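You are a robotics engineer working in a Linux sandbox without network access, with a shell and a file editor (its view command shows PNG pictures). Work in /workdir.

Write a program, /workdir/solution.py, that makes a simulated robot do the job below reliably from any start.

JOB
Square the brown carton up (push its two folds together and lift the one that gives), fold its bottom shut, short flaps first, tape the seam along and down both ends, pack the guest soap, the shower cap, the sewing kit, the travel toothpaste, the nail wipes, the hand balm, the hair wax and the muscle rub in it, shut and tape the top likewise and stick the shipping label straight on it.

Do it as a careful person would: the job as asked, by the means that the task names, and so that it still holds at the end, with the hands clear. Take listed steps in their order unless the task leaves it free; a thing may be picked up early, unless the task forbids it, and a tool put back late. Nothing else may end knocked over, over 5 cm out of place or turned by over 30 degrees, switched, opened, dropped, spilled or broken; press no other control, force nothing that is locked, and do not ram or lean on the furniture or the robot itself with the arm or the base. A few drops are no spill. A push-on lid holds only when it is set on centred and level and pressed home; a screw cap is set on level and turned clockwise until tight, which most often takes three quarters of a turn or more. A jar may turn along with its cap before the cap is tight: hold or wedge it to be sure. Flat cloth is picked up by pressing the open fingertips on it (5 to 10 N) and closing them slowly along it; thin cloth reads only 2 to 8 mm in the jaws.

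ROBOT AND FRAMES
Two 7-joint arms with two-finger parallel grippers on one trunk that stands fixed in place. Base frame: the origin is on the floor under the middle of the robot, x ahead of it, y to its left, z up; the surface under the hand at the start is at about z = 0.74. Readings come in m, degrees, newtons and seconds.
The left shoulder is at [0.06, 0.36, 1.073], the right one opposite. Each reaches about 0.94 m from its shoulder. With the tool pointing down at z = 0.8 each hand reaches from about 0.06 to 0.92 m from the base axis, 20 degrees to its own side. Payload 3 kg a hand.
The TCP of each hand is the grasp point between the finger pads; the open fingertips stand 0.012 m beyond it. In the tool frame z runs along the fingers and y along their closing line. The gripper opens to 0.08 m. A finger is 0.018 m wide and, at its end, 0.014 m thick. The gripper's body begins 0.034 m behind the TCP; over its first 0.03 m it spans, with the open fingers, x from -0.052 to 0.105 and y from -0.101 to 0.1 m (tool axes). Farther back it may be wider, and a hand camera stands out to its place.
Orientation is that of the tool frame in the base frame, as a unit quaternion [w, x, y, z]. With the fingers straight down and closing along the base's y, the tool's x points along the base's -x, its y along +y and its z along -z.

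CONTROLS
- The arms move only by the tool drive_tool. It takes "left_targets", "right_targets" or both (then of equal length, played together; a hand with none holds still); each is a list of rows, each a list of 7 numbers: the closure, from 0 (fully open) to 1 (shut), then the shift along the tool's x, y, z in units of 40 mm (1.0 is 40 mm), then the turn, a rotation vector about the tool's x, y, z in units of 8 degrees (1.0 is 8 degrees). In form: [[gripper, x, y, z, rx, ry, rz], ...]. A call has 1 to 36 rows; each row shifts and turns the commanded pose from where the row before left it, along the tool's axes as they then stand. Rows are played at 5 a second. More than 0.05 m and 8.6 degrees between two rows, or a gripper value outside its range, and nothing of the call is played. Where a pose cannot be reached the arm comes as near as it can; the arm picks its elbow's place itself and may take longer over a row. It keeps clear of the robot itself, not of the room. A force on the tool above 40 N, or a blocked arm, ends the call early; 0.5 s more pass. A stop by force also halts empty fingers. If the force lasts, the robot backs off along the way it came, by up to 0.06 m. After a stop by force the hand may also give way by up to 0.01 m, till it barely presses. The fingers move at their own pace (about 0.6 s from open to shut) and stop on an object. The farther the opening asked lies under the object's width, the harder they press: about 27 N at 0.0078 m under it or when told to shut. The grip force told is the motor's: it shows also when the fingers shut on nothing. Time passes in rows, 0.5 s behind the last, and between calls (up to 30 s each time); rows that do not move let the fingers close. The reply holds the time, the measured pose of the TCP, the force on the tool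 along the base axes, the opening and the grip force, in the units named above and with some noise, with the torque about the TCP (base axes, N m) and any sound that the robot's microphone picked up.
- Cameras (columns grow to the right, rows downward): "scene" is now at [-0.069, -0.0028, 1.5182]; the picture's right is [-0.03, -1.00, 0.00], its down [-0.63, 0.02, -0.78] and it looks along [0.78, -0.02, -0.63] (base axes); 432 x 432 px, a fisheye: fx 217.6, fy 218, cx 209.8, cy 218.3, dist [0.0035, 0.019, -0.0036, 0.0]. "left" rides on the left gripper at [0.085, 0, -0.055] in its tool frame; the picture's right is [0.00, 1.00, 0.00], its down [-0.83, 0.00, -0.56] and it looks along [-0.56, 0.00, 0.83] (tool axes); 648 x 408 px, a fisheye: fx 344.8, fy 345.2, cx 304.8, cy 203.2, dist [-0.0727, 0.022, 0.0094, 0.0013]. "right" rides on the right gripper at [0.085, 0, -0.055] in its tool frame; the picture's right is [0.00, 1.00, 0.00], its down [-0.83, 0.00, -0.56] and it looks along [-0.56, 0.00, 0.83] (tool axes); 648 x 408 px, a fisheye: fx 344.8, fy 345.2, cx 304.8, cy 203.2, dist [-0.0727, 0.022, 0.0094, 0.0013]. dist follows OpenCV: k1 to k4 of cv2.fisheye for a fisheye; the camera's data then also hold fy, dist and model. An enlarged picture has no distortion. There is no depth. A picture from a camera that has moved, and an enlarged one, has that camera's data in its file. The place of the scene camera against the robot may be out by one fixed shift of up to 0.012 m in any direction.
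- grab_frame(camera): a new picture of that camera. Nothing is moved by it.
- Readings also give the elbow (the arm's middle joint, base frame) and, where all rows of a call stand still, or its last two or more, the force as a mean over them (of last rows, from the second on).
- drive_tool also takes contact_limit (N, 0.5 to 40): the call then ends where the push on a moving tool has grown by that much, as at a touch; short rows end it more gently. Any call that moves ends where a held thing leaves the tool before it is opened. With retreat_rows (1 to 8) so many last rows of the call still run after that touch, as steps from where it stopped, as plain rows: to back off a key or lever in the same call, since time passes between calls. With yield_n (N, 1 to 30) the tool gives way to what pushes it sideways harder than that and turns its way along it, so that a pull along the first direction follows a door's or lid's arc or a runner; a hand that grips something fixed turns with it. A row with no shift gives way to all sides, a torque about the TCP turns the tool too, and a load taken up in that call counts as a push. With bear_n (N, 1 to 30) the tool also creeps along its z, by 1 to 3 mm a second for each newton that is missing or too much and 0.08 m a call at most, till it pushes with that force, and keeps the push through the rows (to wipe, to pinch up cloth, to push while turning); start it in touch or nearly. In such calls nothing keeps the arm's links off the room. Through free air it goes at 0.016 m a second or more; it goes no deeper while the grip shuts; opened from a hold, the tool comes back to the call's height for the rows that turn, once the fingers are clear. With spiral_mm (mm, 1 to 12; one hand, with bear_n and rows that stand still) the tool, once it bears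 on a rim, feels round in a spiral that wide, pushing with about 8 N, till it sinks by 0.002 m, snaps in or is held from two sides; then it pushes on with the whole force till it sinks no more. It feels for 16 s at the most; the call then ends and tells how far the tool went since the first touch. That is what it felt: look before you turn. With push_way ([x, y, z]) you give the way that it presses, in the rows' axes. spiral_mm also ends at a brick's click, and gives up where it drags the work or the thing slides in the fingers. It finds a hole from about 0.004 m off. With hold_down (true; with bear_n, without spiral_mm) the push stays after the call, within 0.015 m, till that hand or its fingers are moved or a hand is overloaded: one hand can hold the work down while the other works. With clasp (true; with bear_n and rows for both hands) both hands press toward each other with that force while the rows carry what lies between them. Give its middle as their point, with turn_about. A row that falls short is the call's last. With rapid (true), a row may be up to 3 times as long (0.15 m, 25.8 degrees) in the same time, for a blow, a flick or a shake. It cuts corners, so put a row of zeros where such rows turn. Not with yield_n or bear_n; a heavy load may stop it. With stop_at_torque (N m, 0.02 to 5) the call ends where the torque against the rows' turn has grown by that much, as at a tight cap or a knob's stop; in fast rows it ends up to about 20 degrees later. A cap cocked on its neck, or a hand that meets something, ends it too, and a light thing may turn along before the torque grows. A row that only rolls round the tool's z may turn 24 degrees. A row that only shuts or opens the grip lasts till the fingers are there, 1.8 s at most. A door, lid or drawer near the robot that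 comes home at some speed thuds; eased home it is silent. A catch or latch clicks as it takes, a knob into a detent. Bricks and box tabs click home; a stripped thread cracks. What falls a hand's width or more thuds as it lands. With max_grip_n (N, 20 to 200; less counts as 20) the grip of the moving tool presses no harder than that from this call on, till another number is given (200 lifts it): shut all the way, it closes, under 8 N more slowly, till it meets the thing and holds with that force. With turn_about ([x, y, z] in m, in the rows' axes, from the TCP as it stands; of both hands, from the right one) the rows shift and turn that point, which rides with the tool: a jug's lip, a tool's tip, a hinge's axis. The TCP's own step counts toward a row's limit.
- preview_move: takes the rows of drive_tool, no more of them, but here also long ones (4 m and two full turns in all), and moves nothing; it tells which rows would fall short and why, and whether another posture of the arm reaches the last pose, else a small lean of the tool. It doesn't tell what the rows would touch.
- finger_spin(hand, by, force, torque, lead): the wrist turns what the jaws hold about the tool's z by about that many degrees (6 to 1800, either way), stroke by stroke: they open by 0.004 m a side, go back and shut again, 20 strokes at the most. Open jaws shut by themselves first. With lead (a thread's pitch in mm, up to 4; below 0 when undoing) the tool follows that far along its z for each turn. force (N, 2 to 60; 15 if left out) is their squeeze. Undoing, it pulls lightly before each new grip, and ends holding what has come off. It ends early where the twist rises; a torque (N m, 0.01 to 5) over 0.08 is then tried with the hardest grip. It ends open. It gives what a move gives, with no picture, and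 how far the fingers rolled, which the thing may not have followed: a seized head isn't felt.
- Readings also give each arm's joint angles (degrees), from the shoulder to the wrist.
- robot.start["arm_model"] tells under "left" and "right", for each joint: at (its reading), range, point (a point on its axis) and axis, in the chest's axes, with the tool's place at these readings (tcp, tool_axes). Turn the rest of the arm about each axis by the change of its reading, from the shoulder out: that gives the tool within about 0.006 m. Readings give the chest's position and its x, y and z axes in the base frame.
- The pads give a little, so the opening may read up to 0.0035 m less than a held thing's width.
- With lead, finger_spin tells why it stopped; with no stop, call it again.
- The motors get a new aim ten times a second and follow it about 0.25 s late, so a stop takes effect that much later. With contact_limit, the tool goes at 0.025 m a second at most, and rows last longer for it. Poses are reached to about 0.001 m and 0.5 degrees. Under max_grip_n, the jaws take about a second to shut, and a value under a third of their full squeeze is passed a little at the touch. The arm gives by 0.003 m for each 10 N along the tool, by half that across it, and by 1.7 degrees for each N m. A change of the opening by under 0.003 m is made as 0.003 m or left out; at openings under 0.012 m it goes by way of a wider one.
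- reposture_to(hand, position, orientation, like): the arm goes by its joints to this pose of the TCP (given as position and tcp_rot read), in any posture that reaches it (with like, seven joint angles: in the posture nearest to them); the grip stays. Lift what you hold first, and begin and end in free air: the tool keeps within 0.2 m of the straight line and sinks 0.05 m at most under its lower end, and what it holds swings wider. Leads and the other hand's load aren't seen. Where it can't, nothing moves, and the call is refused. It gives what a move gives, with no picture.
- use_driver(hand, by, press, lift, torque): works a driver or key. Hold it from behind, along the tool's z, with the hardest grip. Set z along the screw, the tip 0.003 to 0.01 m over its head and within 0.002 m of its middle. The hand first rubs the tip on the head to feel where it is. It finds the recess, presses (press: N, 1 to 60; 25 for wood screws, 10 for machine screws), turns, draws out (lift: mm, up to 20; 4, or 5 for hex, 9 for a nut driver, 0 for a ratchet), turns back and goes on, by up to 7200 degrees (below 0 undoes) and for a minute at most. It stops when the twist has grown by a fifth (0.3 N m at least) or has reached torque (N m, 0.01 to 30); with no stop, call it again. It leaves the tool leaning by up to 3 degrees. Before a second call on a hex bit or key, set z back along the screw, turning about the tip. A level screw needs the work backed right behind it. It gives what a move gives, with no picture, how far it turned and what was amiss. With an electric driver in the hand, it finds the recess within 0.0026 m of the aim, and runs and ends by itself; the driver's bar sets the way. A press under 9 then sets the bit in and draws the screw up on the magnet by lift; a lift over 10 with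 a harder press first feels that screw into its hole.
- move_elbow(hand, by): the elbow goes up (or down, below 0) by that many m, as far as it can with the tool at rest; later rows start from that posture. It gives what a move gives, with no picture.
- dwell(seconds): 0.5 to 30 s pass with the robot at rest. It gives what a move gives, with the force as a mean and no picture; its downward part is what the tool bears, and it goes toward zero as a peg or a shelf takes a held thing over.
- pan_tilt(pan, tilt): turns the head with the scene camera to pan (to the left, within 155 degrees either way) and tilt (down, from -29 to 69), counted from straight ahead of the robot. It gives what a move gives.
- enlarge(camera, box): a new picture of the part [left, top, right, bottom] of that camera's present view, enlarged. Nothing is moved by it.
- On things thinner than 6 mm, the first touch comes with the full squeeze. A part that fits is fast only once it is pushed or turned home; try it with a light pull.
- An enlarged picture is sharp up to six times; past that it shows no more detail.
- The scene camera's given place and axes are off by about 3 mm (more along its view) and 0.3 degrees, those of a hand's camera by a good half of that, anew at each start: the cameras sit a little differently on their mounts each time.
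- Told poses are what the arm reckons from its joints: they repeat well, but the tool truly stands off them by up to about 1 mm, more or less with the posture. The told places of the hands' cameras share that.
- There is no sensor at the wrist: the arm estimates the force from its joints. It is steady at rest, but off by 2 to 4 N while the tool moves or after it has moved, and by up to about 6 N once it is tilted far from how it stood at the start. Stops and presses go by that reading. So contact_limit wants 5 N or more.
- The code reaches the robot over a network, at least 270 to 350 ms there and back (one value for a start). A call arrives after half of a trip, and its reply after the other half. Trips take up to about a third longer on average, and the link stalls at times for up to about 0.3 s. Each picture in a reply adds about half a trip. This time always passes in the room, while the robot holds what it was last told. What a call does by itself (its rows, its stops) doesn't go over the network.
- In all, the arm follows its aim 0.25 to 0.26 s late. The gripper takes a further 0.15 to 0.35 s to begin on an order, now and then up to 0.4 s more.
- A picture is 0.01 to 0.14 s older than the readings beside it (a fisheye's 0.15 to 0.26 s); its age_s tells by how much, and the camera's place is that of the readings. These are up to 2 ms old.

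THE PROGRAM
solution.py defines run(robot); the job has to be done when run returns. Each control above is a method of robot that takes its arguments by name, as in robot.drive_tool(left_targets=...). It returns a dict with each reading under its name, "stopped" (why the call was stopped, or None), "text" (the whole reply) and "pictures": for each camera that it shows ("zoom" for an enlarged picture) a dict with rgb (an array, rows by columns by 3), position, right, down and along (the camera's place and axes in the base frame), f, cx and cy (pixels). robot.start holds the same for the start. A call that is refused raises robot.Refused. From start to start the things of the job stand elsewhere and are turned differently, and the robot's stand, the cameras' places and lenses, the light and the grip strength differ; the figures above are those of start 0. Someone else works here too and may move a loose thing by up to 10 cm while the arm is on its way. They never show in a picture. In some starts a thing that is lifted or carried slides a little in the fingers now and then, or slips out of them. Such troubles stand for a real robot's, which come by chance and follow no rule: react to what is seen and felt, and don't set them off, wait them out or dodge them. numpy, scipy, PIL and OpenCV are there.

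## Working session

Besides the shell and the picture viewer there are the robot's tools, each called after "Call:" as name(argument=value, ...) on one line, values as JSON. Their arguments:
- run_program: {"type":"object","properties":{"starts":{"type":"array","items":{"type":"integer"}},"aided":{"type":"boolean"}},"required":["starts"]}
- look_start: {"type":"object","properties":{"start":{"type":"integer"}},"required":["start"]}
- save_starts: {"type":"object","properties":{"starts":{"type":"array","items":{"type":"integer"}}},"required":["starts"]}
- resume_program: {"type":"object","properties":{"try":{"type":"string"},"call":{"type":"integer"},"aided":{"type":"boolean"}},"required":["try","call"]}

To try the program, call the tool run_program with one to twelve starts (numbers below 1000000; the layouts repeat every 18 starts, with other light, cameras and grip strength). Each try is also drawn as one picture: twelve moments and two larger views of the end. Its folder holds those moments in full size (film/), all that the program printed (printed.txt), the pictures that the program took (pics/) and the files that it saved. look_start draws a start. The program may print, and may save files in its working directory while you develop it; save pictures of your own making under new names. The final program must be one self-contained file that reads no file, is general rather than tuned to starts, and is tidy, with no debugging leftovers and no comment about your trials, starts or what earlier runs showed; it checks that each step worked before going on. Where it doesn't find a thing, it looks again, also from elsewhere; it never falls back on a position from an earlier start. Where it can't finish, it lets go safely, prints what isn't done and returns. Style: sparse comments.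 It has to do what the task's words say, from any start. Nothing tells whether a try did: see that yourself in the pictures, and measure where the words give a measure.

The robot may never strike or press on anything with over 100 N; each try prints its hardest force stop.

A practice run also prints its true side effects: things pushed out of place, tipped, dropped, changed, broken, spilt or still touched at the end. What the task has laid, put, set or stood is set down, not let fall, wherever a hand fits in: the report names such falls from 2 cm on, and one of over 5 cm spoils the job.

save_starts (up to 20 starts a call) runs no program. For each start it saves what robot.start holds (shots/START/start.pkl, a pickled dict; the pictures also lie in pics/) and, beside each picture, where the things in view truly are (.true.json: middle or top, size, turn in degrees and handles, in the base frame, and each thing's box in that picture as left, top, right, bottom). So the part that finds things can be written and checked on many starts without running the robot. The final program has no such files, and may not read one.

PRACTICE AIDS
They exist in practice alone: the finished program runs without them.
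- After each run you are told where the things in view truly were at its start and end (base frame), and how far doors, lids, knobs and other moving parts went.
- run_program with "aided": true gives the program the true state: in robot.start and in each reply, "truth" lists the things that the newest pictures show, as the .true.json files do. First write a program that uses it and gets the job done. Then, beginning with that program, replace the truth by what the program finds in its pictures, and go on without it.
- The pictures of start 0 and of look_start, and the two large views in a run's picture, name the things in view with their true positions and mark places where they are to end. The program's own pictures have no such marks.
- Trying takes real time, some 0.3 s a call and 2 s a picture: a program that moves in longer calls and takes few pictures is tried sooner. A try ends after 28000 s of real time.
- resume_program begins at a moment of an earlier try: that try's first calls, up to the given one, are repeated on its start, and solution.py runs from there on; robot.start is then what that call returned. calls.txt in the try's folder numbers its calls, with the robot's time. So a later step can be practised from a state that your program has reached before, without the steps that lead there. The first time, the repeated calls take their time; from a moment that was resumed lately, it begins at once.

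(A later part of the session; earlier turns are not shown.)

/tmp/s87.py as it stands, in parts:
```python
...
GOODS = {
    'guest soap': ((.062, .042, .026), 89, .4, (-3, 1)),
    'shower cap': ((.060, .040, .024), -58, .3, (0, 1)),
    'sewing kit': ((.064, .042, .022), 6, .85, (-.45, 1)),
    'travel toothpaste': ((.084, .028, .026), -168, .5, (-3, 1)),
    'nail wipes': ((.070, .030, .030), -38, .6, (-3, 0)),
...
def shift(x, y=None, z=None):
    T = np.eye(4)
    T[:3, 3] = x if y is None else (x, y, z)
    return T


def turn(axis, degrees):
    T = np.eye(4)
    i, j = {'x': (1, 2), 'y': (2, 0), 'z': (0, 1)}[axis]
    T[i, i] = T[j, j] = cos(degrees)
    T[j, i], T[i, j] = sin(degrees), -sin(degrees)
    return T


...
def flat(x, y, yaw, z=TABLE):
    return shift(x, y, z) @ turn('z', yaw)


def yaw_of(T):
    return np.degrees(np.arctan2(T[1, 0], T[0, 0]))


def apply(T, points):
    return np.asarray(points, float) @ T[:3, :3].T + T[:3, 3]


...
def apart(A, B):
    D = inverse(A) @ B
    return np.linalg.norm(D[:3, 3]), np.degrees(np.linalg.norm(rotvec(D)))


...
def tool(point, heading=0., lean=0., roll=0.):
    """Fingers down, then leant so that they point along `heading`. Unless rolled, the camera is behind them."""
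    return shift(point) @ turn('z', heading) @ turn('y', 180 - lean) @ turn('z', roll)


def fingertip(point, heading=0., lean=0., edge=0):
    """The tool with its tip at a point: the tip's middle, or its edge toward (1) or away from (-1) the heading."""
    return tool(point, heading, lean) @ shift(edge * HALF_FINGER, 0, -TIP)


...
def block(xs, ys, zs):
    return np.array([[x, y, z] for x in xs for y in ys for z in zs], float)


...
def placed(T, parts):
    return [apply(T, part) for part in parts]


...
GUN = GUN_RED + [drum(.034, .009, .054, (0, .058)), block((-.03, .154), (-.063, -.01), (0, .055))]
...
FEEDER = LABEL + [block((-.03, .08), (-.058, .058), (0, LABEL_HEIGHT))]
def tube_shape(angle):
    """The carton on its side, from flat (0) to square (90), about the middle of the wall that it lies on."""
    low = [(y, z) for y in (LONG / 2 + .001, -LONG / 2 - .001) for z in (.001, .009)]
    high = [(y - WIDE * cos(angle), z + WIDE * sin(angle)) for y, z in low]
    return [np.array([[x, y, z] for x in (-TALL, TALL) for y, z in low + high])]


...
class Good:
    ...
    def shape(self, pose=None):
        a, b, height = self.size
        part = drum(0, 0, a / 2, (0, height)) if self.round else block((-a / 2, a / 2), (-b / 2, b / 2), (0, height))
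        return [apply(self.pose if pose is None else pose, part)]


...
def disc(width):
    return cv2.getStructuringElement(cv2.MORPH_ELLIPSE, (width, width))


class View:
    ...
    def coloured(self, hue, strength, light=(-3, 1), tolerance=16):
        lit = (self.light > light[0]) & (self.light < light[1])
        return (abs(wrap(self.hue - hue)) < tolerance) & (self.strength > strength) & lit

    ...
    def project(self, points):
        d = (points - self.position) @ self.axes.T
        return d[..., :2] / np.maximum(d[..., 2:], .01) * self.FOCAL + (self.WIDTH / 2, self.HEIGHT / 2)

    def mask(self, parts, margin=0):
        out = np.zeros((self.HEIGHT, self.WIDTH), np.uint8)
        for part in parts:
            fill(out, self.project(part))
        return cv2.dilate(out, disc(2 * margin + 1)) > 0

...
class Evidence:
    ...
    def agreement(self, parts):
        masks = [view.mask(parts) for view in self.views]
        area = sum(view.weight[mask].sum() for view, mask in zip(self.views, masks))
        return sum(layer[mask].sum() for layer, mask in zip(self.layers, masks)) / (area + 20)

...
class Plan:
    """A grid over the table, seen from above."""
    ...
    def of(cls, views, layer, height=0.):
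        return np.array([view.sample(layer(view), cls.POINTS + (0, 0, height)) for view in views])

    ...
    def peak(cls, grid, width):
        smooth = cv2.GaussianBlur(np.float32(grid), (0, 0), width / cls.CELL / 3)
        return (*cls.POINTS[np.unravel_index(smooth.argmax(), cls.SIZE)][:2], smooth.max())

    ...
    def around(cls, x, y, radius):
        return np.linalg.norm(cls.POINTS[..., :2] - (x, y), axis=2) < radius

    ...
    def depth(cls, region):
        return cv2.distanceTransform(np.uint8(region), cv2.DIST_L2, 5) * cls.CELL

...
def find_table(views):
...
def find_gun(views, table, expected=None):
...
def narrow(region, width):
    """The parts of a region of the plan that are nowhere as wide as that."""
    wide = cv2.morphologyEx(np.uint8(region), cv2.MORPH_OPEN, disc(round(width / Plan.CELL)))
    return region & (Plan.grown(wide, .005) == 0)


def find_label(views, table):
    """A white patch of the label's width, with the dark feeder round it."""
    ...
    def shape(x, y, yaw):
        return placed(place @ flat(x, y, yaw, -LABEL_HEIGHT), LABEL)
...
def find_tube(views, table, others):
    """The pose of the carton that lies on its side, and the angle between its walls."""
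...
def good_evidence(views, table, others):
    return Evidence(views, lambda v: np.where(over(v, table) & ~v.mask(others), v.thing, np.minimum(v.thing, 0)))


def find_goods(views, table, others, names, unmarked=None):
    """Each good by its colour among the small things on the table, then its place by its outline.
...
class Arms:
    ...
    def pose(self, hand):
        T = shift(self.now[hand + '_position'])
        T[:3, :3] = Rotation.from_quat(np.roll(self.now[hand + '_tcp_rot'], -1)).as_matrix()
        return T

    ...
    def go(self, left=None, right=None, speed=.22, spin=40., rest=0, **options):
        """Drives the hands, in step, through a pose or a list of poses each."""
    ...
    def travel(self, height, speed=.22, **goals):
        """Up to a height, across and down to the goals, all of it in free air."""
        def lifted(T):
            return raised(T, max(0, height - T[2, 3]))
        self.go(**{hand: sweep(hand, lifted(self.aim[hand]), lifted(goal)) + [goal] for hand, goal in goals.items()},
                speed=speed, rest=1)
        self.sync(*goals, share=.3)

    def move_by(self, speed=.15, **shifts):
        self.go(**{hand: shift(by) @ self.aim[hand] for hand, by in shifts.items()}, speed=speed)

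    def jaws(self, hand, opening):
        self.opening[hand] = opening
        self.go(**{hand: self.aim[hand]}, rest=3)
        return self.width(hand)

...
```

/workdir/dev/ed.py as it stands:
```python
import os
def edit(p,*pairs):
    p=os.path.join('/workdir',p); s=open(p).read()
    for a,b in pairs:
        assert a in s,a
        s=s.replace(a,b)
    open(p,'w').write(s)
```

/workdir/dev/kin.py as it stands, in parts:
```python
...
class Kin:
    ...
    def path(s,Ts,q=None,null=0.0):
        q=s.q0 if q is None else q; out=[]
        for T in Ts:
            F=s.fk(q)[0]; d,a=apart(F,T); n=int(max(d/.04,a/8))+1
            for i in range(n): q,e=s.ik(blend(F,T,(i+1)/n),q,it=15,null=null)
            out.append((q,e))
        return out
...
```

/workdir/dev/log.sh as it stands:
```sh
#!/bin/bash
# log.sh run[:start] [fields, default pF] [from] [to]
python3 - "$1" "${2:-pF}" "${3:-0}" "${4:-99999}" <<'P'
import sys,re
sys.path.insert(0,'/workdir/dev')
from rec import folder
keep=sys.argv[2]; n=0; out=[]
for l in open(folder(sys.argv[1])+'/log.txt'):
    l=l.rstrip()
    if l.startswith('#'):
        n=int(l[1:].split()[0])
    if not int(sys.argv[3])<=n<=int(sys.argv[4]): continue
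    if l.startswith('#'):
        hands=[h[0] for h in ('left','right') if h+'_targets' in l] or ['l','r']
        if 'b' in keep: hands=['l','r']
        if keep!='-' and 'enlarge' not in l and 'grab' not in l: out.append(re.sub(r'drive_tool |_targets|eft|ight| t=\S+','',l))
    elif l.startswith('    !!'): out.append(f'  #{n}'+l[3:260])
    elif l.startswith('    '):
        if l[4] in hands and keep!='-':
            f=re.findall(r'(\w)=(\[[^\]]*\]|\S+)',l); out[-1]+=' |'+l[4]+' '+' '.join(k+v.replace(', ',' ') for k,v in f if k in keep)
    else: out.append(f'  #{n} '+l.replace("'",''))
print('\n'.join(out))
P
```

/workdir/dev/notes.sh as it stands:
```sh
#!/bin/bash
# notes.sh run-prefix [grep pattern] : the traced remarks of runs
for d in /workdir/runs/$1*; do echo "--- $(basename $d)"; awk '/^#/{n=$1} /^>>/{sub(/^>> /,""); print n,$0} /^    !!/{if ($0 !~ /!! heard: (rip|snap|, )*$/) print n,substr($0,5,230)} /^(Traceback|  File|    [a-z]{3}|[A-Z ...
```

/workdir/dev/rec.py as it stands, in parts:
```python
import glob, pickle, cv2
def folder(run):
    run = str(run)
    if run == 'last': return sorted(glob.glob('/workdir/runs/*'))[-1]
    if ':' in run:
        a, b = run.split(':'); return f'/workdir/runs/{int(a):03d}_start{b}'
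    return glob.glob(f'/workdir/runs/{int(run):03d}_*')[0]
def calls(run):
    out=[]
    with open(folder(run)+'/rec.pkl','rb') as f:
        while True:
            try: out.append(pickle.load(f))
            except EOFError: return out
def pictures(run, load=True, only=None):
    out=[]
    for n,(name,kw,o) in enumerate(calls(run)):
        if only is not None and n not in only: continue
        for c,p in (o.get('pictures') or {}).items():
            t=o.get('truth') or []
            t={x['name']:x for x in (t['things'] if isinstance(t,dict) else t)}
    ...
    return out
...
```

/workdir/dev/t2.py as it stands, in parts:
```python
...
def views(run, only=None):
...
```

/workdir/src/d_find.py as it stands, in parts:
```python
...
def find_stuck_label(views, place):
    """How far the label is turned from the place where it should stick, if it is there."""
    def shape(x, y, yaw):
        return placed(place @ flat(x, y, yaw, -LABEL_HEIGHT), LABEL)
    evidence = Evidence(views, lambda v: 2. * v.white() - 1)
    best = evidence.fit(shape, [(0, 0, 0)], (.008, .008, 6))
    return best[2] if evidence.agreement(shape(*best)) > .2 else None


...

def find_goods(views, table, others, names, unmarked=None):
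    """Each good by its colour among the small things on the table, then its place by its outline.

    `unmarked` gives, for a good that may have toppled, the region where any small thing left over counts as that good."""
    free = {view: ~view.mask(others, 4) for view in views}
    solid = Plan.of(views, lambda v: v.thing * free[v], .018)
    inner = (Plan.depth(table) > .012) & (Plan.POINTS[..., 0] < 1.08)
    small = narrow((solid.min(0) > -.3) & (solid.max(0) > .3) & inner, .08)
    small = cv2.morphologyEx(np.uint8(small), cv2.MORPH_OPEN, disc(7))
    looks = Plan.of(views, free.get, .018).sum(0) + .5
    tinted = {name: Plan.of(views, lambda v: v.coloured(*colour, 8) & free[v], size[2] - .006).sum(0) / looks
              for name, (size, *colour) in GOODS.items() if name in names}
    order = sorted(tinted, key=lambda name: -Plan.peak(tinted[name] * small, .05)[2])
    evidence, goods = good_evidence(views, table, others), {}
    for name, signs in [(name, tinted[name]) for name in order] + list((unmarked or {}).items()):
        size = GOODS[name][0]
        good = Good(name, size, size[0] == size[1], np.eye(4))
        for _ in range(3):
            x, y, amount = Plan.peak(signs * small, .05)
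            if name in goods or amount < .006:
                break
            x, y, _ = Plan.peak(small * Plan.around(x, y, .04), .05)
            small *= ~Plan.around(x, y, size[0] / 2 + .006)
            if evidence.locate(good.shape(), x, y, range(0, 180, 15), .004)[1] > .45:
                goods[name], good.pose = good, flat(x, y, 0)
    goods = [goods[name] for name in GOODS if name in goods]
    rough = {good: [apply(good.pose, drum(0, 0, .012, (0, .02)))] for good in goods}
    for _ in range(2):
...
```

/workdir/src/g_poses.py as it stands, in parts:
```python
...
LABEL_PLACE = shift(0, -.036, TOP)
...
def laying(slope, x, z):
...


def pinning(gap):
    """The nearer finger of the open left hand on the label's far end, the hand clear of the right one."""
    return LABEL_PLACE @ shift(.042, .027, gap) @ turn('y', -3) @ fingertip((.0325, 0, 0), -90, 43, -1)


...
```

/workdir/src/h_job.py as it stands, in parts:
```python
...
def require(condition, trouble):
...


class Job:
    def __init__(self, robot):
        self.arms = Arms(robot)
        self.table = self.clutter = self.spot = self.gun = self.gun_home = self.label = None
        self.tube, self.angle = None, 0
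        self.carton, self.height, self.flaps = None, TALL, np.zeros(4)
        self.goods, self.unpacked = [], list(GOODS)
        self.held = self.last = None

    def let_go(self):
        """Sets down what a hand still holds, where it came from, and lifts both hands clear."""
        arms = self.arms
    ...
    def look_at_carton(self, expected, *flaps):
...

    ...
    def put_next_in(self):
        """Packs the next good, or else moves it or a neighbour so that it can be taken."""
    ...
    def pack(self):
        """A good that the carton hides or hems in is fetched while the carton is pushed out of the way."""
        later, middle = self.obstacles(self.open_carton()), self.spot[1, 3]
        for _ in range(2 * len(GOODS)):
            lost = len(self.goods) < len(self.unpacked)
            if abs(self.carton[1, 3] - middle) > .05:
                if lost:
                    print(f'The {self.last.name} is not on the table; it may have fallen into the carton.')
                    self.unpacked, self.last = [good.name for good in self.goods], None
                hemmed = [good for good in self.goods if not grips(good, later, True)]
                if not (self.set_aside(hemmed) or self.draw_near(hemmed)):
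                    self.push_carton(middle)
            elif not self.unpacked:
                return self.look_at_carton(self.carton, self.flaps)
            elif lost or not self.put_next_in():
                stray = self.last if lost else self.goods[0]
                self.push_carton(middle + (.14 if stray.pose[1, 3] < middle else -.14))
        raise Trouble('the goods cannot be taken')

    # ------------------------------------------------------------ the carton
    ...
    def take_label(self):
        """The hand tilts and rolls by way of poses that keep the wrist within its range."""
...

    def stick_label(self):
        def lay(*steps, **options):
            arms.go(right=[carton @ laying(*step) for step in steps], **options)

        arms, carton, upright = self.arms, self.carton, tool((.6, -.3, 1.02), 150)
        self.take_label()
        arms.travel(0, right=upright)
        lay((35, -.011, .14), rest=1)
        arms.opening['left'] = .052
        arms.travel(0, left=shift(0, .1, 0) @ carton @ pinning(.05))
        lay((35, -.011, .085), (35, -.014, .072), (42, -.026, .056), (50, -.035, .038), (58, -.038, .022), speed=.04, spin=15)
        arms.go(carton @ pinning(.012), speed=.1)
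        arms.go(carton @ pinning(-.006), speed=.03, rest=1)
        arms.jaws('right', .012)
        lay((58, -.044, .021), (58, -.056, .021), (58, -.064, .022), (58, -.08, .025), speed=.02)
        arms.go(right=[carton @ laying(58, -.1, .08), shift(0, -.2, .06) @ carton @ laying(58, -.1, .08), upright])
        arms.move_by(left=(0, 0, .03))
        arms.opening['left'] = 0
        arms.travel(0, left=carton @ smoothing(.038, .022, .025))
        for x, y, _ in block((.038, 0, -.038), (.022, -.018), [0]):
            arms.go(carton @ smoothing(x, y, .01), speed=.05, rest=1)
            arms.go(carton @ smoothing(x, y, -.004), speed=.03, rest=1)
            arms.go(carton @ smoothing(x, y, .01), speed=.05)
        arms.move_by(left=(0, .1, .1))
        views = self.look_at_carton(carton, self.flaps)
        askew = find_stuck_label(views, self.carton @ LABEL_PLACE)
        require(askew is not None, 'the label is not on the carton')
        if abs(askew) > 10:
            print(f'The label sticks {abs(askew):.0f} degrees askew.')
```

```bash
cd /workdir; dev/log.sh 090:116 pFw 458 474 | cut -c1-150; dev/log.sh 090:115 pF 368 391 | cut -c1-100; dev/log.sh 090:109 pF 84 89 | cut -c1-170;  python3 dev/show.py 090:109 2 800 2 5 57 82
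```

```text
#458 r=30 |r p[0.5999 -0.3002 1.0196] F[1.0 -2.1 0.2] w0.0004
#459 r=18 |r p[0.6352 -0.0181 0.9852] F[2.0 0.5 3.1] w0.0004
#460 l=18 |l p[0.7205 0.1118 0.9119] F[2.4 -0.7 -0.4] w0.0515
#461 r=18 |r p[0.6101 -0.0189 0.8734] F[3.5 0.0 13.6] w0.0004
#462 l=6 |l p[0.7204 0.0115 0.874] F[2.5 0.1 0.3] w0.0515
#463 l=4 |l p[0.721 0.0119 0.8608] F[0.9 1.9 8.0] w0.0519
#464 r=4 |r p[0.6102 -0.0189 0.8729] F[1.0 -0.2 2.1] w0.0125
#465 r=14 |r p[0.5665 -0.0201 0.8709] F[0.6 0.4 0.3] w0.0125
#466 r=23 |r p[0.6009 -0.3 1.02] F[-1.1 -0.3 0.0] w0.0125
#467 l=2 |l p[0.7206 0.0119 0.8857] F[2.3 -1.2 -1.6] w0.0515
#468 l=5 |l p[0.6855 -0.0012 0.8848] F[2.8 -0.5 -0.4] w0.0
#469 l=3 |l p[0.6852 -0.0007 0.8699] F[0.8 0.4 -1.2] w0.0
#470 l=4 |l p[0.6856 -0.001 0.8587] F[1.3 0.8 5.0] w0.0
#471 l=2 |l p[0.6849 -0.0007 0.8603] F[1.9 -0.1 -0.9] w0.0101
  #471 !! stopped in row 2 (left hand): the force on the tool passed its limit at 40 N (the readings are from after the stop); the commanded pose is n
  #471 >> TROUBLE in stick_label stopped in row 2 (left hand): the force on the tool passed its limit at 40 N (the readings are from after the stop); 
  #471 >> == let_go t=1092.5
#472 l=4 |l p[0.685 -0.0008 0.8607] F[1.9 0.1 -1.0] w0.025
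#473 l=1 r=1 |l p[0.6848 -0.0007 0.8694] F[-0.1 -0.1 -1.8] w0.025 |r p[0.6015 -0.2994 1.0296] F[-0.2 0.4 -0.6] w0.0125
#474 l=5 r=5 |l p[0.6848 -0.0009 1.0191] F[2.4 -0.3 -1.6] w0.025 |r p[0.6014 -0.2993 1.03] F[-0.4 0.6 0.9] w0.0125
#368 r=23 |r p[0.6005 -0.2998 1.0198] F[1.5 -0.7 0.1]
#369 l=2 |l p[0.716 -0.0059 0.8863] F[-2.9 0.1 1.6]
#370 l=5 |l p[0.6808 -0.019 0.8854] F[-1.8 0.0 0.8]
#371 l=3 |l p[0.6806 -0.019 0.8706] F[-2.0 0.7 1.5]
#372 l=4 |l p[0.6806 -0.0187 0.8595] F[-3.7 -0.7 8.1]
#373 l=2 |l p[0.6807 -0.0186 0.8709] F[-0.9 -0.7 0.2]
#374 l=6 |l p[0.6818 -0.0586 0.8698] F[-1.1 -0.2 0.5]
#375 l=4 |l p[0.6817 -0.059 0.8596] F[-2.0 -0.3 5.8]
#376 l=2 |l p[0.6816 -0.059 0.8703] F[0.5 -1.1 1.4]
#377 l=7 |l p[0.643 -0.0202 0.8706] F[-1.5 -1.5 -0.2]
#378 l=4 |l p[0.6432 -0.0202 0.8593] F[-4.4 0.2 7.1]
#379 l=2 |l p[0.643 -0.0199 0.8703] F[-1.6 -0.2 0.6]
#380 l=6 |l p[0.6437 -0.0597 0.8696] F[-2.5 -1.5 1.5]
#381 l=4 |l p[0.6443 -0.0598 0.8596] F[-3.3 -0.3 7.5]
#382 l=2 |l p[0.6443 -0.0595 0.8697] F[-0.7 -1.2 -0.5]
#383 l=7 |l p[0.6054 -0.0212 0.87] F[-0.3 -0.7 0.5]
#384 l=4 |l p[0.6058 -0.0211 0.8594] F[-2.4 0.1 7.8]
#385 l=2 |l p[0.6048 -0.0211 0.8694] F[0.4 0.2 -1.2]
#386 l=6 |l p[0.606 -0.0605 0.8697] F[-0.8 -0.5 0.8]
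#387 l=4 |l p[0.6064 -0.0608 0.8596] F[-5.3 1.2 7.1]
#388 l=2 |l p[0.6062 -0.0605 0.8697] F[-2.3 0.0 -0.5]
#389 l=5 |l p[0.6061 0.0397 0.9703] F[-1.7 -0.2 -0.1]
#390 l=22 r=22 |l p[0.5156 0.2207 1.0506] F[0.1 -1.8 -0.5] |r p[0.5148 -0.22 1.0504] F[1.3 -0.6 0.3]
#391 reposture_to hand=l position=[0.51518, 0.22021000000000002, 1.0501800000000001] like=[17.900000
#84 l=4 |l p[0.5791 0.2829 0.8798] F[-1.3 -0.2 -0.2]
  #84 >> == slide_flat t=161.0
#85 l=25 r=25 |l p[0.6726 -0.0912 0.7739] F[-0.4 1.3 0.2] |r p[0.6538 -0.3418 0.7769] F[0.5 0.4 -1.4]
#86 l=5 r=5 |l p[0.6722 -0.0919 0.7644] F[-2.8 4.4 15.9] |r p[0.6542 -0.3419 0.7648] F[-5.3 0.3 13.6]
#87 l=13 r=13 |l p[0.616 0.0828 0.7639] F[2.8 -5.1 17.2] |r p[0.6475 -0.1655 0.7649] F[-1.0 -6.7 13.7]
  #87 !! heard: thud
#88 l=1 r=1 |l p[0.613 0.0853 0.7787] F[0.4 -0.2 0.7] |r p[0.6453 -0.1634 0.782] F[0.5 0.6 0.0]
#89 l=21 r=21 |l p[0.5151 0.2204 1.1195] F[0.3 1.1 0.7] |r p[0.5149 -0.2197 1.1207] F[-0.7 0.4 -0.8]
3
```

View /tmp/a.png

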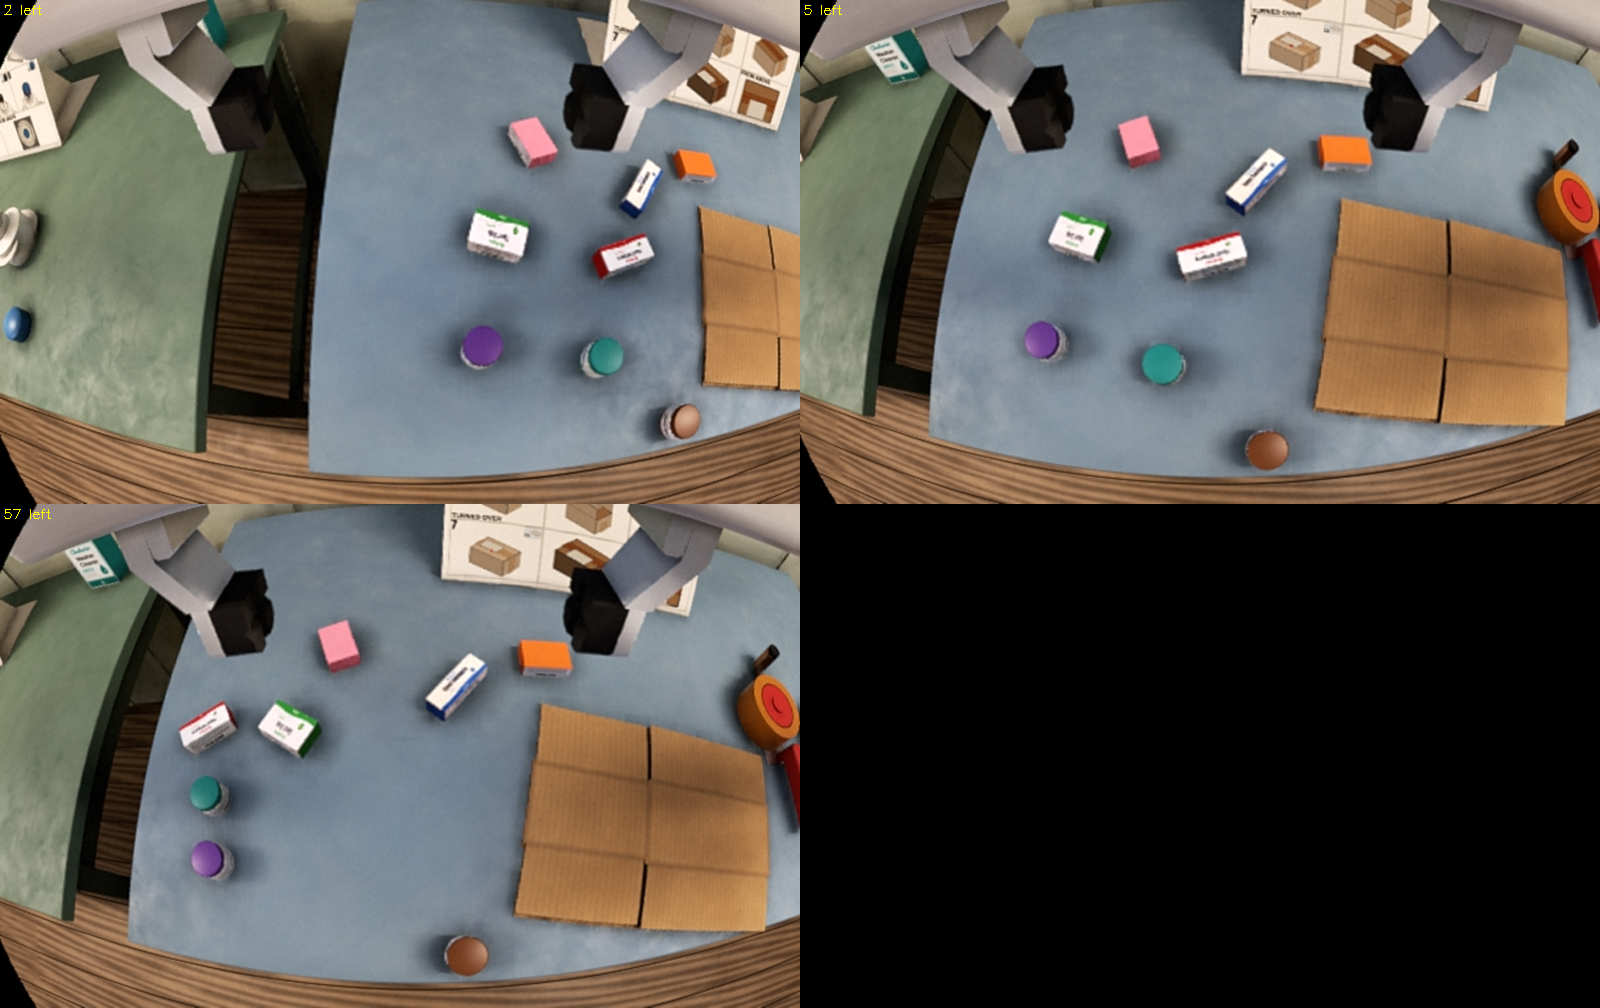

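```bash
cd /workdir; cat dev/t2.py | head -40; cat dev/t8.py; cat dev/rec.py
```

```text
import sys, glob, time; sys.path.insert(0,'/workdir/dev')
from rec import *
for f in sorted(glob.glob('/workdir/src/[a-y]_*.py')): exec(compile(open(f).read(),f,'exec'))
np.set_printoptions(precision=4,suppress=True,linewidth=200)
RUNS=[f"{47 if s<22 else 48}:{s}" for s in range(18,34)]
def views(run, only=None):
    C=calls(run); out=[]; last=None
    for n,(name,kw,o) in enumerate(C):
        if 'left_position' in o: last=o
        if name=='grab_frame' and kw['camera']!='scene' and (only is None or n in only):
            h=kw['camera']; p=dict(o['pictures'][h]); p['rgb']=cv2.imread(p['rgb'])[...,::-1].copy()
            w,x,y,z=last[h+'_tcp_rot']; T=shift(last[h+'_position']); T[:3,:3]=Rotation.from_quat([x,y,z,w]).as_matrix()
            v=View(p,T,last[h+'_width']); v.n=n; v.hand=h; v.T=T; v.pic=p; out.append(v)
            t=o.get('truth') or []; v.truth={x['name']:x for x in (t['things'] if isinstance(t,dict) else t)}
    return out
def alltruth(run):
    T={}
    for name,kw,o in calls(run):
        t=o.get('truth') or []; T.update({x['name']:x for x in (t['things'] if isinstance(t,dict) else t)})
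    return T
def err(P,t,dy=0,per=360):
    if P is None or t is None: return 'none'
    return f"({(P[0,3]-t['centre'][0])*1e3:5.1f} {(P[1,3]-t['centre'][1])*1e3:5.1f} {wrap(yaw_of(P)-t['yaw']-dy,per):5.1f})"
# regression of the finders on the recorded pictures of some runs; prints only the worst
from t2 import *
def sets(C):
    ns=[n for n,(k,kw,o) in enumerate(C) if k=='grab_frame']
    return [n for n in ns if n+1 in ns and n+3 in ns and n+4 in ns and n+2 not in ns and (n==2 or abs(C[n-1][2].get('left_position',[0,0,0])[2]-1.11)<.004 and C[n-1][2]['left_position'][1]>.2)], [n for n in ns if n-1 not in ns and n+1 not in ns]
R={}
def note(kind,run,n,P,t,dy=0,per=360,fit=1):
    R.setdefault(kind,[]).append((round(float(np.linalg.norm(P[:2,3]-t['centre'][:2]))*1e3,1) if P is not None else 999,round(abs(float(wrap(yaw_of(P)-t['yaw']-dy,per))),1) if P is not None else 999,round(float(fit),2),run,n,t['name']))
for run in sys.argv[1:]:
    over_,single=sets(calls(run)); A=alltruth(run); table=None
    for n in over_:
        V=views(run,(n,n+1,n+3,n+4)); T={}; [T.update(v.truth) for v in V]
        if table is None:
            table=find_table(V); gun,lab=find_gun(V,table),find_label(V,table)
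            if 'red tape gun' in T: note('gun',run,n,gun,T['red tape gun'])
            note('label',run,n,lab,T['shipping label'],90)
        others=placed(gun,GUN)+placed(lab,FEEDER); t=find_tube(V,table,others) if T.get('brown carton',{'centre':[0,0,0]})['centre'][2]<.76 else None
        if t: others+=placed(t[0],tube_shape(t[1] if t[1]>6 else 0))
        else: others+=placed(flat(.645,0,0,TABLE+TOP),carton_shape(TOP,(0,0,-75,-75)))
        names=[k for k in GOODS if k in T and not(abs(T[k]['centre'][0]-.645)<.11 and abs(T[k]['centre'][1])<.075 and not t)]
        G={g.name:g for g in find_goods(V,table,others,names)}
        for k in names: note('goods',run,n,G[k].pose if k in G else None,T[k],0,.01 if GOODS[k][0][0]==.04 else 180,1)
    for n in single:
        V=views(run,[n])
        if not V: continue
        v=V[0]; near=lambda k,d: k in v.truth and np.linalg.norm(v.T[:2,3]-v.truth[k]['centre'][:2])<d
        if near('shipping label',.1) and v.truth['shipping label']['centre'][2]<.817: note('label near',run,n,find_label(V,table),v.truth['shipping label'],90)
        elif near('red tape gun',.13) and v.truth['red tape gun']['centre'][2]<.78: note('gun near',run,n,find_gun(V,table,gun),v.truth['red tape gun'])
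        else:
            G=[Good(k,s[0],s[0][0]==s[0][1],flat(*v.truth[k]['centre'][:2],v.truth[k]['yaw'])) for k,s in GOODS.items() if k in v.truth]
            for g in G:
                if near(g.name,.03):
                    ev=good_evidence(V,table,placed(gun,GUN)+[p for h in G if h is not g for p in h.shape()])
                    P,fit=ev.locate(g.shape(np.eye(4)),*(g.pose[:2,3]+.002),[yaw_of(g.pose)+2],.004); note('good near',run,n,P,v.truth[g.name],0,.01 if g.round else 180,fit)
for k,v in R.items():
    print(k,len(v),'mean',np.round(np.mean([x[:3] for x in v],0),2))
    for i,s in ((0,-1),(1,-1),(2,1)):
        if i<2 or 'good' in k: print('    ',sorted(v,key=lambda x:s*x[i])[:3])
import glob, pickle, cv2
def folder(run):
    run = str(run)
    if run == 'last': return sorted(glob.glob('/workdir/runs/*'))[-1]
    if ':' in run:
        a, b = run.split(':'); return f'/workdir/runs/{int(a):03d}_start{b}'
    return glob.glob(f'/workdir/runs/{int(run):03d}_*')[0]
def calls(run):
    out=[]
    with open(folder(run)+'/rec.pkl','rb') as f:
        while True:
            try: out.append(pickle.load(f))
            except EOFError: return out
def pictures(run, load=True, only=None):
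    out=[]
    for n,(name,kw,o) in enumerate(calls(run)):
        if only is not None and n not in only: continue
        for c,p in (o.get('pictures') or {}).items():
            t=o.get('truth') or []
            t={x['name']:x for x in (t['things'] if isinstance(t,dict) else t)}
            out.append(dict(p,n=n,cam=kw.get('camera',c)+('z' if c=='zoom' else ''),truth=t,rgb=cv2.imread(p['rgb'])[...,::-1].copy() if load else p['rgb']))
    return out
def picture(run,n,cam=''):
    return [p for p in pictures(run,True,[n]) if cam in p['cam']][0]
```

```bash
cd /workdir/dev; cat > t19.py <<'P'
from t2 import *
run=sys.argv[1]; n=int(sys.argv[2]); V=views(run,(n,n+1,n+3,n+4))
table=find_table(V); gun,lab=find_gun(V,table),find_label(V,table); others=placed(gun,GUN)+placed(lab,FEEDER)
t=find_tube(V,table,others); others+=placed(t[0],tube_shape(0))+[apply(gun, block((-.17, 0), (-.045, .01), (0, .055)))]
G=find_goods(V,table,others,list(GOODS))
for g in G: print(g.name,g.pose[:2,3],round(good_evidence(V,table,others).agreement(g.shape()),2))
print('front',Plan.POINTS[table][:,0].min())
free={v:~v.mask(others,4) for v in V}
solid=Plan.of(V,lambda v:v.thing*free[v],.018); inner=(Plan.depth(table)>.012)&(Plan.POINTS[...,0]<1.08)
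raw=(solid.min(0)>-.3)&(solid.max(0)>.3)&inner; small=cv2.morphologyEx(np.uint8(narrow(raw,.08)),cv2.MORPH_OPEN,disc(7))
size,*colour=GOODS['hair wax']; looks=Plan.of(V,free.get,.018).sum(0)+.5
tint=Plan.of(V,lambda v:v.coloured(*colour,8)&free[v],size[2]-.006).sum(0)/looks
im=np.dstack([raw*90+small*165,table*60,np.clip(tint*500,0,255)]).astype(np.uint8)[::-1,::-1]
cv2.imwrite('/tmp/a.png',cv2.resize(im,None,fx=2,fy=2))
print(Plan.peak(tint*small,.05))
for v in V:
    u,w=np.int32(v.project(np.array([.552,.037,.776])))
    if 0<u<900 and 0<w<520: print(v.n,v.seen[w,u],np.median(v.hue[w-4:w+5,u-4:u+5]),np.median(v.strength[w-4:w+5,u-4:u+5]),np.median(v.light[w-4:w+5,u-4:u+5]))
P
python3 t19.py 090:109 2
```

```text
guest soap [0.783 0.246] 0.97
shower cap [0.9163 0.187 ] 0.99
sewing kit [ 0.9032 -0.0773] 0.95
travel toothpaste [0.8545 0.0395] 0.9
nail wipes [0.7578 0.0927] 0.94
hand balm [0.6565 0.2715] 0.82
hair wax [ 1.058 -0.185] 0.98
muscle rub [0.6382 0.1398] 0.82
front 0.52
(np.float64(1.0575), np.float64(-0.18500000000000005), np.float32(0.23877797))
2 True -9.422163 0.2881395 0.09128904
3 True -4.785973 0.92174584 -0.5455842
5 True -6.771874 0.75444824 -0.2999215
```

View /tmp/a.png

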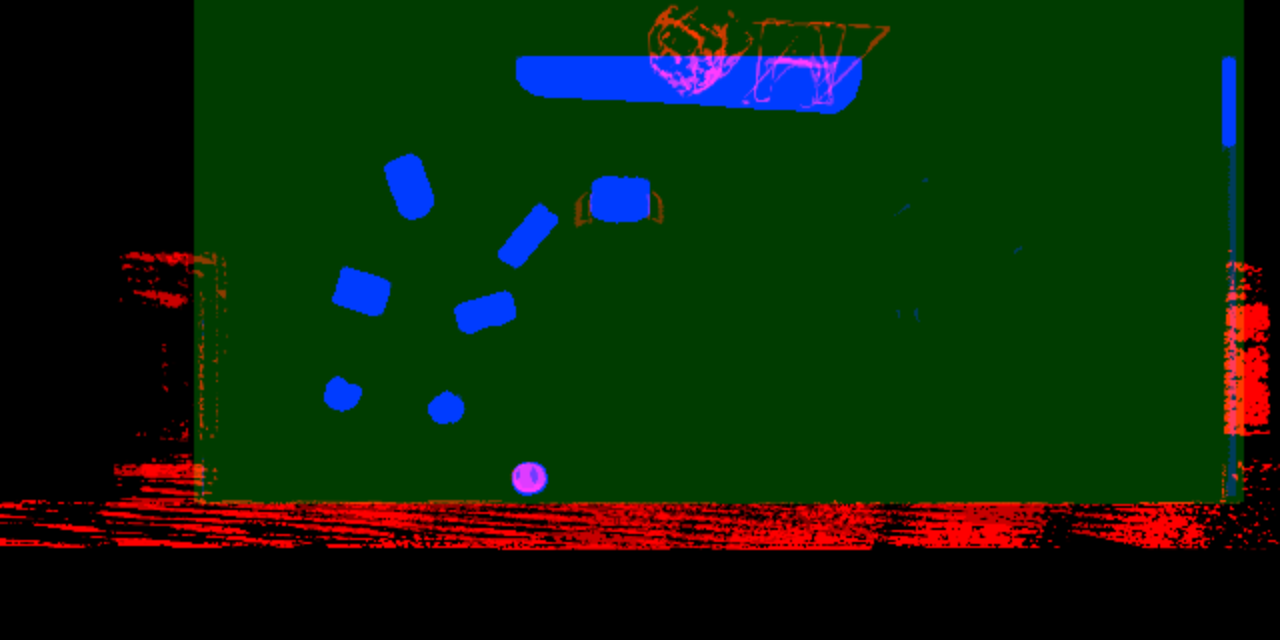

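```bash
cd /workdir
dev/notes.sh 090_start116 'carton \[' | tail -4; dev/log.sh 090:116 pFMwg 467 473 | cut -c1-150;  dev/log.sh 090:124 pFMwg 375 382 | cut -c1-150; python3 dev/show.py 090:116 2 800 446 447 484 485
```

```text
#395 carton [0.645  0.0152] 0.2  [65. 80. 34. 36.] true {}
#448 carton [0.6462 0.0177] 1.4  [90. 90. 90. 87.] true {}
#486 carton [ 0.6522 -0.0135] 0.1  [90. 90. 90. 88.] true {}
#500 carton [ 0.6515 -0.0133] 0.0  [90. 90. 90. 87.] true {}
#467 l=2 |l p[0.7206 0.0119 0.8857] F[2.3 -1.2 -1.6] M[0.23 0.01 -0.06] w0.0515 g0.0
#468 l=5 |l p[0.6855 -0.0012 0.8848] F[2.8 -0.5 -0.4] M[0.16 0.03 -0.02] w0.0 g21.8
#469 l=3 |l p[0.6852 -0.0007 0.8699] F[0.8 0.4 -1.2] M[0.04 0.02 0.16] w0.0 g21.6
#470 l=4 |l p[0.6856 -0.001 0.8587] F[1.3 0.8 5.0] M[0.2 0.06 0.08] w0.0 g21.6
#471 l=2 |l p[0.6849 -0.0007 0.8603] F[1.9 -0.1 -0.9] M[0.19 0.02 -0.08] w0.0101 g0.0
  #471 !! stopped in row 2 (left hand): the force on the tool passed its limit at 40 N (the readings are from after the stop); the commanded pose is n
  #471 >> TROUBLE in stick_label stopped in row 2 (left hand): the force on the tool passed its limit at 40 N (the readings are from after the stop); 
  #471 >> == let_go t=1092.5
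#472 l=4 |l p[0.685 -0.0008 0.8607] F[1.9 0.1 -1.0] M[0.14 0.04 -0.12] w0.025 g0.1
#473 l=1 r=1 |l p[0.6848 -0.0007 0.8694] F[-0.1 -0.1 -1.8] M[0.04 -0.09 -0.02] w0.025 g0.0 |r p[0.6015 -0.2994 1.0296] F[-0.2 0.4 -0.6] M[0.08 -0.11 -
#375 l=2 |l p[0.7194 -0.0079 0.8857] F[1.3 -1.1 -1.7] M[0.07 0.0 -0.23] w0.0521 g0.0
#376 l=5 |l p[0.684 -0.0203 0.8841] F[-0.9 -0.7 1.2] M[0.33 -0.08 0.14] w0.0 g33.2
#377 l=3 |l p[0.684 -0.0208 0.8686] F[-1.3 -1.9 4.4] M[0.33 -0.06 0.19] w0.0 g33.2
#378 l=4 |l p[0.6845 -0.0209 0.8591] F[-1.1 -1.8 10.0] M[0.54 0.0 0.21] w0.0 g33.3
#379 l=2 |l p[0.6836 -0.0206 0.8689] F[0.6 -1.3 1.8] M[0.52 0.13 -0.19] w0.0 g33.4
#380 l=5 |l p[0.6836 -0.0608 0.8687] F[0.9 0.5 1.3] M[0.06 0.16 0.1] w0.0 g33.0
#381 l=4 |l p[0.684 -0.0615 0.8593] F[-2.4 0.8 8.9] M[0.26 0.05 0.13] w0.0 g33.5
#382 l=2 |l p[0.684 -0.061 0.869] F[1.2 -2.2 0.1] M[0.33 0.17 -0.04] w0.0 g32.6
2
```

View /tmp/a.png

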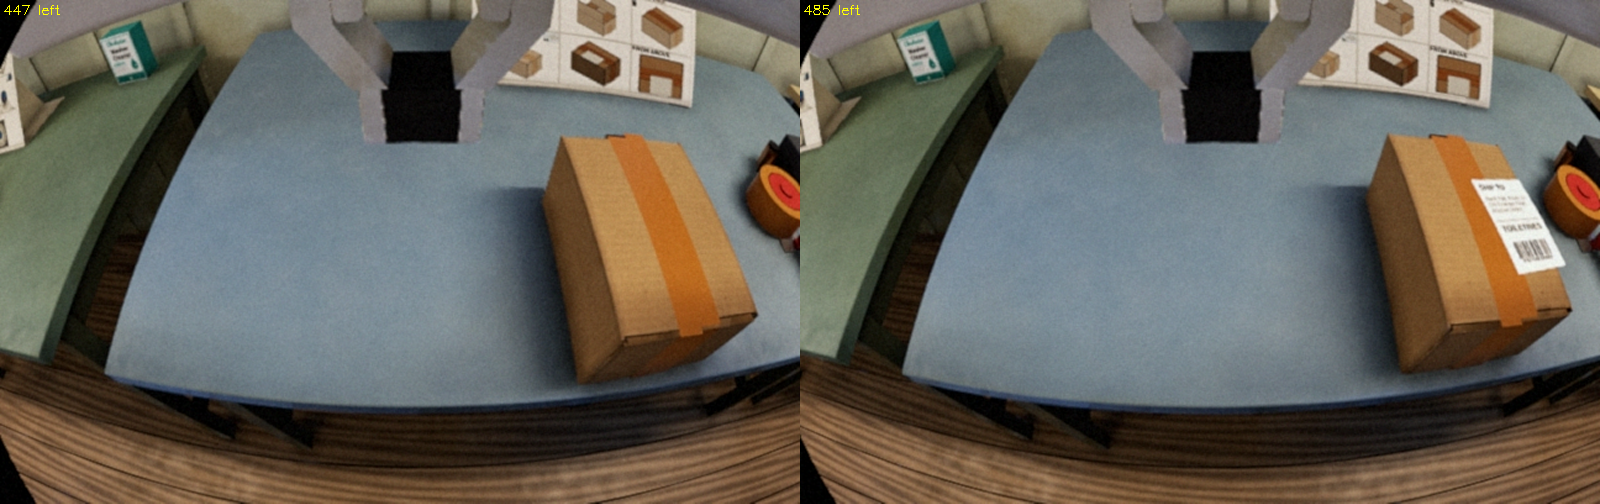

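```bash
cd /workdir; cat > /tmp/e.py <<'P'
import sys; sys.path.insert(0,'/workdir/dev')
from ed import edit
s=open('/workdir/src/g_poses.py').read()
s=s[:s.index('def pinning(')]+'''def pinning(x, y, gap, lean):
    """The nearer finger of the open left hand on the label."""
    return shift(x, y, gap) @ turn('y', -3) @ fingertip((.0325, 0, 0), -90, lean, -1)
'''
open('/workdir/src/g_poses.py','w').write(s)
s=open('/workdir/src/h_job.py').read()
s=s[:s.index('    def stick_label(self):')]+'''    def lay_label(self):
        """The left hand pins the label's far end while the right one lets go of the near end."""
        def lay(*steps, **options):
            arms.go(right=[carton @ laying(*step) for step in steps], **options)

        def pin(gap):
            return carton @ LABEL_PLACE @ pinning(.042, .027, gap, 43)

        arms, carton, upright = self.arms, self.carton, tool((.6, -.3, 1.02), 150)
        self.take_label()
        arms.travel(0, right=upright)
        lay((35, -.011, .14), rest=1)
        arms.opening['left'] = .052
        arms.travel(0, left=shift(0, .1, 0) @ pin(.05))
        lay((35, -.011, .085), (35, -.014, .072), (42, -.026, .056), (50, -.035, .038), (58, -.038, .022), speed=.04, spin=15)
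        arms.go(pin(.012), speed=.1)
        arms.go(pin(-.006), speed=.03, rest=1)
        arms.jaws('right', .012)
        lay((58, -.044, .021), (58, -.056, .021), (58, -.064, .022), (58, -.08, .025), speed=.02)
        arms.go(right=[carton @ laying(58, -.1, .08), shift(0, -.2, .06) @ carton @ laying(58, -.1, .08), upright])
        arms.go(pin(.012), speed=.03)
        arms.go([pin(.04), shift(0, .1, 0) @ pin(.1)])

    def label_on_carton(self):
        views = self.look_at_carton(self.carton, self.flaps)
        return find_stuck_label(views, self.carton @ LABEL_PLACE)

    def stick_label(self):
        arms = self.arms
        if self.label_on_carton() is None:
            self.lay_label()
        label = self.label_on_carton()
        require(label is not None, 'the label is not on the carton')
        arms.opening['left'] = .052
        arms.travel(.95, left=label @ pinning(.038, -.005, .025, 20))
        for x in (.038, 0, -.038):
            for gap, rest in ((.008, 1), (-.004, 1), (.012, 0)):
                arms.go(label @ pinning(x, -.005, gap, 20), speed=.03, rest=rest)
        arms.move_by(left=(0, .1, .1))
        label = self.label_on_carton()
        require(label is not None, 'the label has come off')
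        if (askew := apart(label, self.carton)[1]) > 10:
            print(f'The label sticks {askew:.0f} degrees askew.')
'''
open('/workdir/src/h_job.py','w').write(s)
edit('/workdir/src/h_job.py',
('''        self.held = self.last = None

    def let_go''','''        self.held = self.last = None
        self.pushes = 0

    def let_go'''),
('''            elif lost or not self.put_next_in():
                stray = self.last if lost else self.goods[0]
''','''            elif lost or not self.put_next_in():
                stray = self.last if lost else self.goods[0]
                self.pushes += 1
                require(self.pushes <= 2, f'the {stray.name} cannot be taken')
'''))
edit('/workdir/src/d_find.py',
('''    """How far the label is turned from the place where it should stick, if it is there."""''',
 '''    """The label's pose, if it lies near the place where it should stick."""'''),
('''    return best[2] if evidence.agreement(shape(*best)) > .2 else None''','''    return place @ flat(*best, 0) if evidence.agreement(shape(*best)) > .2 else None'''),
('''    inner = (Plan.depth(table) > .012) & (Plan.POINTS[..., 0] < 1.08)
    small = narrow((solid.min(0) > -.3) & (solid.max(0) > .3) & inner, .08)
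    small = cv2.morphologyEx(np.uint8(small), cv2.MORPH_OPEN, disc(7))
''','''    solid = (solid.min(0) > -.3) & (solid.max(0) > .3)
    inner, ahead = Plan.depth(table) > .012, Plan.POINTS[..., 0]
    small = narrow(solid & (inner | (ahead > 1)), .08) & inner & (ahead < 1.03)
    alone = 1 - cv2.GaussianBlur(np.float32(solid), (0, 0), .035 / Plan.CELL)
    small = cv2.morphologyEx(np.uint8(small), cv2.MORPH_OPEN, disc(7))
'''),
('''Plan.of(views, lambda v: v.coloured(*colour, 8) & free[v], size[2] - .006).sum(0) / looks''',
 '''Plan.of(views, lambda v: v.coloured(*colour, 8) & free[v], size[2] - .006).sum(0) / looks * alone'''),
('amount < .006','amount < .004'))
P
python3 /tmp/e.py; dev/build.sh; cd dev; cat > t20.py <<'P'
# margins of the goods finder on first surveys: best tinted peak at the true good vs. the best elsewhere
from t2 import *
import os
src=open('/workdir/src/d_find.py').read(); src=src[src.index('def find_goods'):]
exec(src.replace("    order = sorted","    global TINT, SMALL; TINT, SMALL = tinted, small.copy()\n    order = sorted"))
for d in sys.argv[1:]:
    b=os.path.basename(d); run=b[:3]+':'+b.split('start')[1]
    try: V=views(run,(2,3,5,6))
    except Exception as e: continue
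    if len(V)<4: continue
    T={}; [T.update(v.truth) for v in V]
    table=find_table(V); gun,lab=find_gun(V,table),find_label(V,table); others=placed(gun,GUN)+placed(lab,FEEDER)
    t=find_tube(V,table,others); others+=placed(t[0],tube_shape(0))+[apply(gun, block((-.17, 0), (-.045, .01), (0, .055)))]
    G=find_goods(V,table,others,list(GOODS)); out=[]
    for g in G:
        near=Plan.around(*g.pose[:2,3],.06); a=Plan.peak(TINT[g.name]*SMALL*near,.05)[2]; x,y,o=Plan.peak(TINT[g.name]*SMALL*~near,.05)
        e=np.linalg.norm(g.pose[:2,3]-T[g.name]['centre'][:2]) if g.name in T else 0
        if o/a>.3 or a<.03 or e>.006: out.append(f"{g.name[-4:]} {a:.3f}/{o:.3f}@({x:.2f},{y:.2f}) e={e*1e3:.0f}")
    print(run,len(G),*out,flush=True)
P
L=$(for d in /workdir/runs/*_start*; do [ -f $d/rec.pkl ] && [ -f $d/p/002_left.png ] && echo "${d##*start} $d"; done | sort -k1,1n -u | cut -d' ' -f2); echo $L | wc -w; (python3 t20.py $(echo "$L" | awk 'NR%2') > /tmp/o1 2>&1 &  python3 t20.py $(echo "$L" | awk 'NR%2==0') > /tmp/o2 2>&1; wait); cat /tmp/o1 /tmp/o2 | awk 'NF>2||$2!=8'; cat /tmp/o1 /tmp/o2 | wc -l
```

```text
44
047:20 8 aste 0.027/0.000@(0.35,-0.90) e=1 ipes 0.021/0.000@(0.35,-0.90) e=2
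048:24 8 ipes 0.042/0.018@(0.81,0.29) e=4
048:32 8 ipes 0.007/0.000@(0.35,-0.90) e=1
050:38 8 ipes 0.028/0.000@(0.35,-0.90) e=3
076:42 8 aste 0.027/0.000@(0.35,-0.90) e=1
061:52 8 aste 0.026/0.043@(0.73,-0.47) e=3
078:68 8 ipes 0.013/0.000@(0.35,-0.90) e=2
048:29 8  rub 0.304/0.000@(0.35,-0.90) e=6
048:33 8 soap 0.026/0.000@(0.35,-0.90) e=4  kit 0.344/0.000@(0.35,-0.90) e=7
050:37 8 ipes 0.058/0.017@(0.88,0.18) e=2
076:43 8 ipes 0.021/0.000@(0.35,-0.90) e=2
Traceback (most recent call last):
  File "/workdir/dev/t20.py", line 12, in <module>
    table=find_table(V); gun,lab=find_gun(V,table),find_label(V,table); others=placed(gun,GUN)+placed(lab,FEEDER)
                                                                                               ~~~~~~^^^^^^^^^^^^
  File "/workdir/src/a_base.py", line 133, in placed
    return [apply(T, part) for part in parts]
            ~~~~~^^^^^^^^^
  File "/workdir/src/a_base.py", line 84, in apply
    return np.asarray(points, float) @ T[:3, :3].T + T[:3, 3]
                                       ~^^^^^^^^
TypeError: 'NoneType' object is not subscriptable
48
```

```bash
cd /workdir/dev; tail -14 /tmp/o2 | head -4; L=$(for d in /workdir/runs/*_start*; do [ -f $d/rec.pkl ] && [ -f $d/p/002_left.png ] && echo "${d##*start} $d"; done | sort -k1,1n -u | cut -d' ' -f2); echo "$L" | awk 'NR%2==0' | tail -12 | xargs -n1 basename | tr '\n' ' '; python3 t20.py /workdir/runs/090* /workdir/runs/087*; cat > t21.py <<'P'
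from t2 import *
V=views('061:52',(2,3,5,6)); table=find_table(V); gun,lab=find_gun(V,table),find_label(V,table); others=placed(gun,GUN)+placed(lab,FEEDER)
print(gun[:2,3],yaw_of(gun),lab[:2,3],yaw_of(lab)); T={}; [T.update(v.truth) for v in V]; print({k:(v['centre'],v['yaw']) for k,v in T.items() if k in('red tape gun','shipping label','label feeder')})
P
python3 t21.py
```

```text
076:45 8
077:47 8
078:49 8
Traceback (most recent call last):
074_start41 076_start43 076_start45 077_start47 078_start49 078_start51 087_start53 077_start63 087_start67 087_start70 090_start115 090_start124 090:109 8
090:115 8
090:116 8
090:124 8
087:53 8
087:54 8
087:67 8
087:70 8 aste 0.019/0.000@(0.35,-0.90) e=1
[ 0.71  -0.389] 0.0 [ 0.6965 -0.5373] -9.0
{'shipping label': ([0.698, -0.535, 0.815], -98.0), 'red tape gun': ([0.709, -0.387, 0.769], 1.0), 'label feeder': ([0.723, -0.539, 0.777], -98.0)}
```

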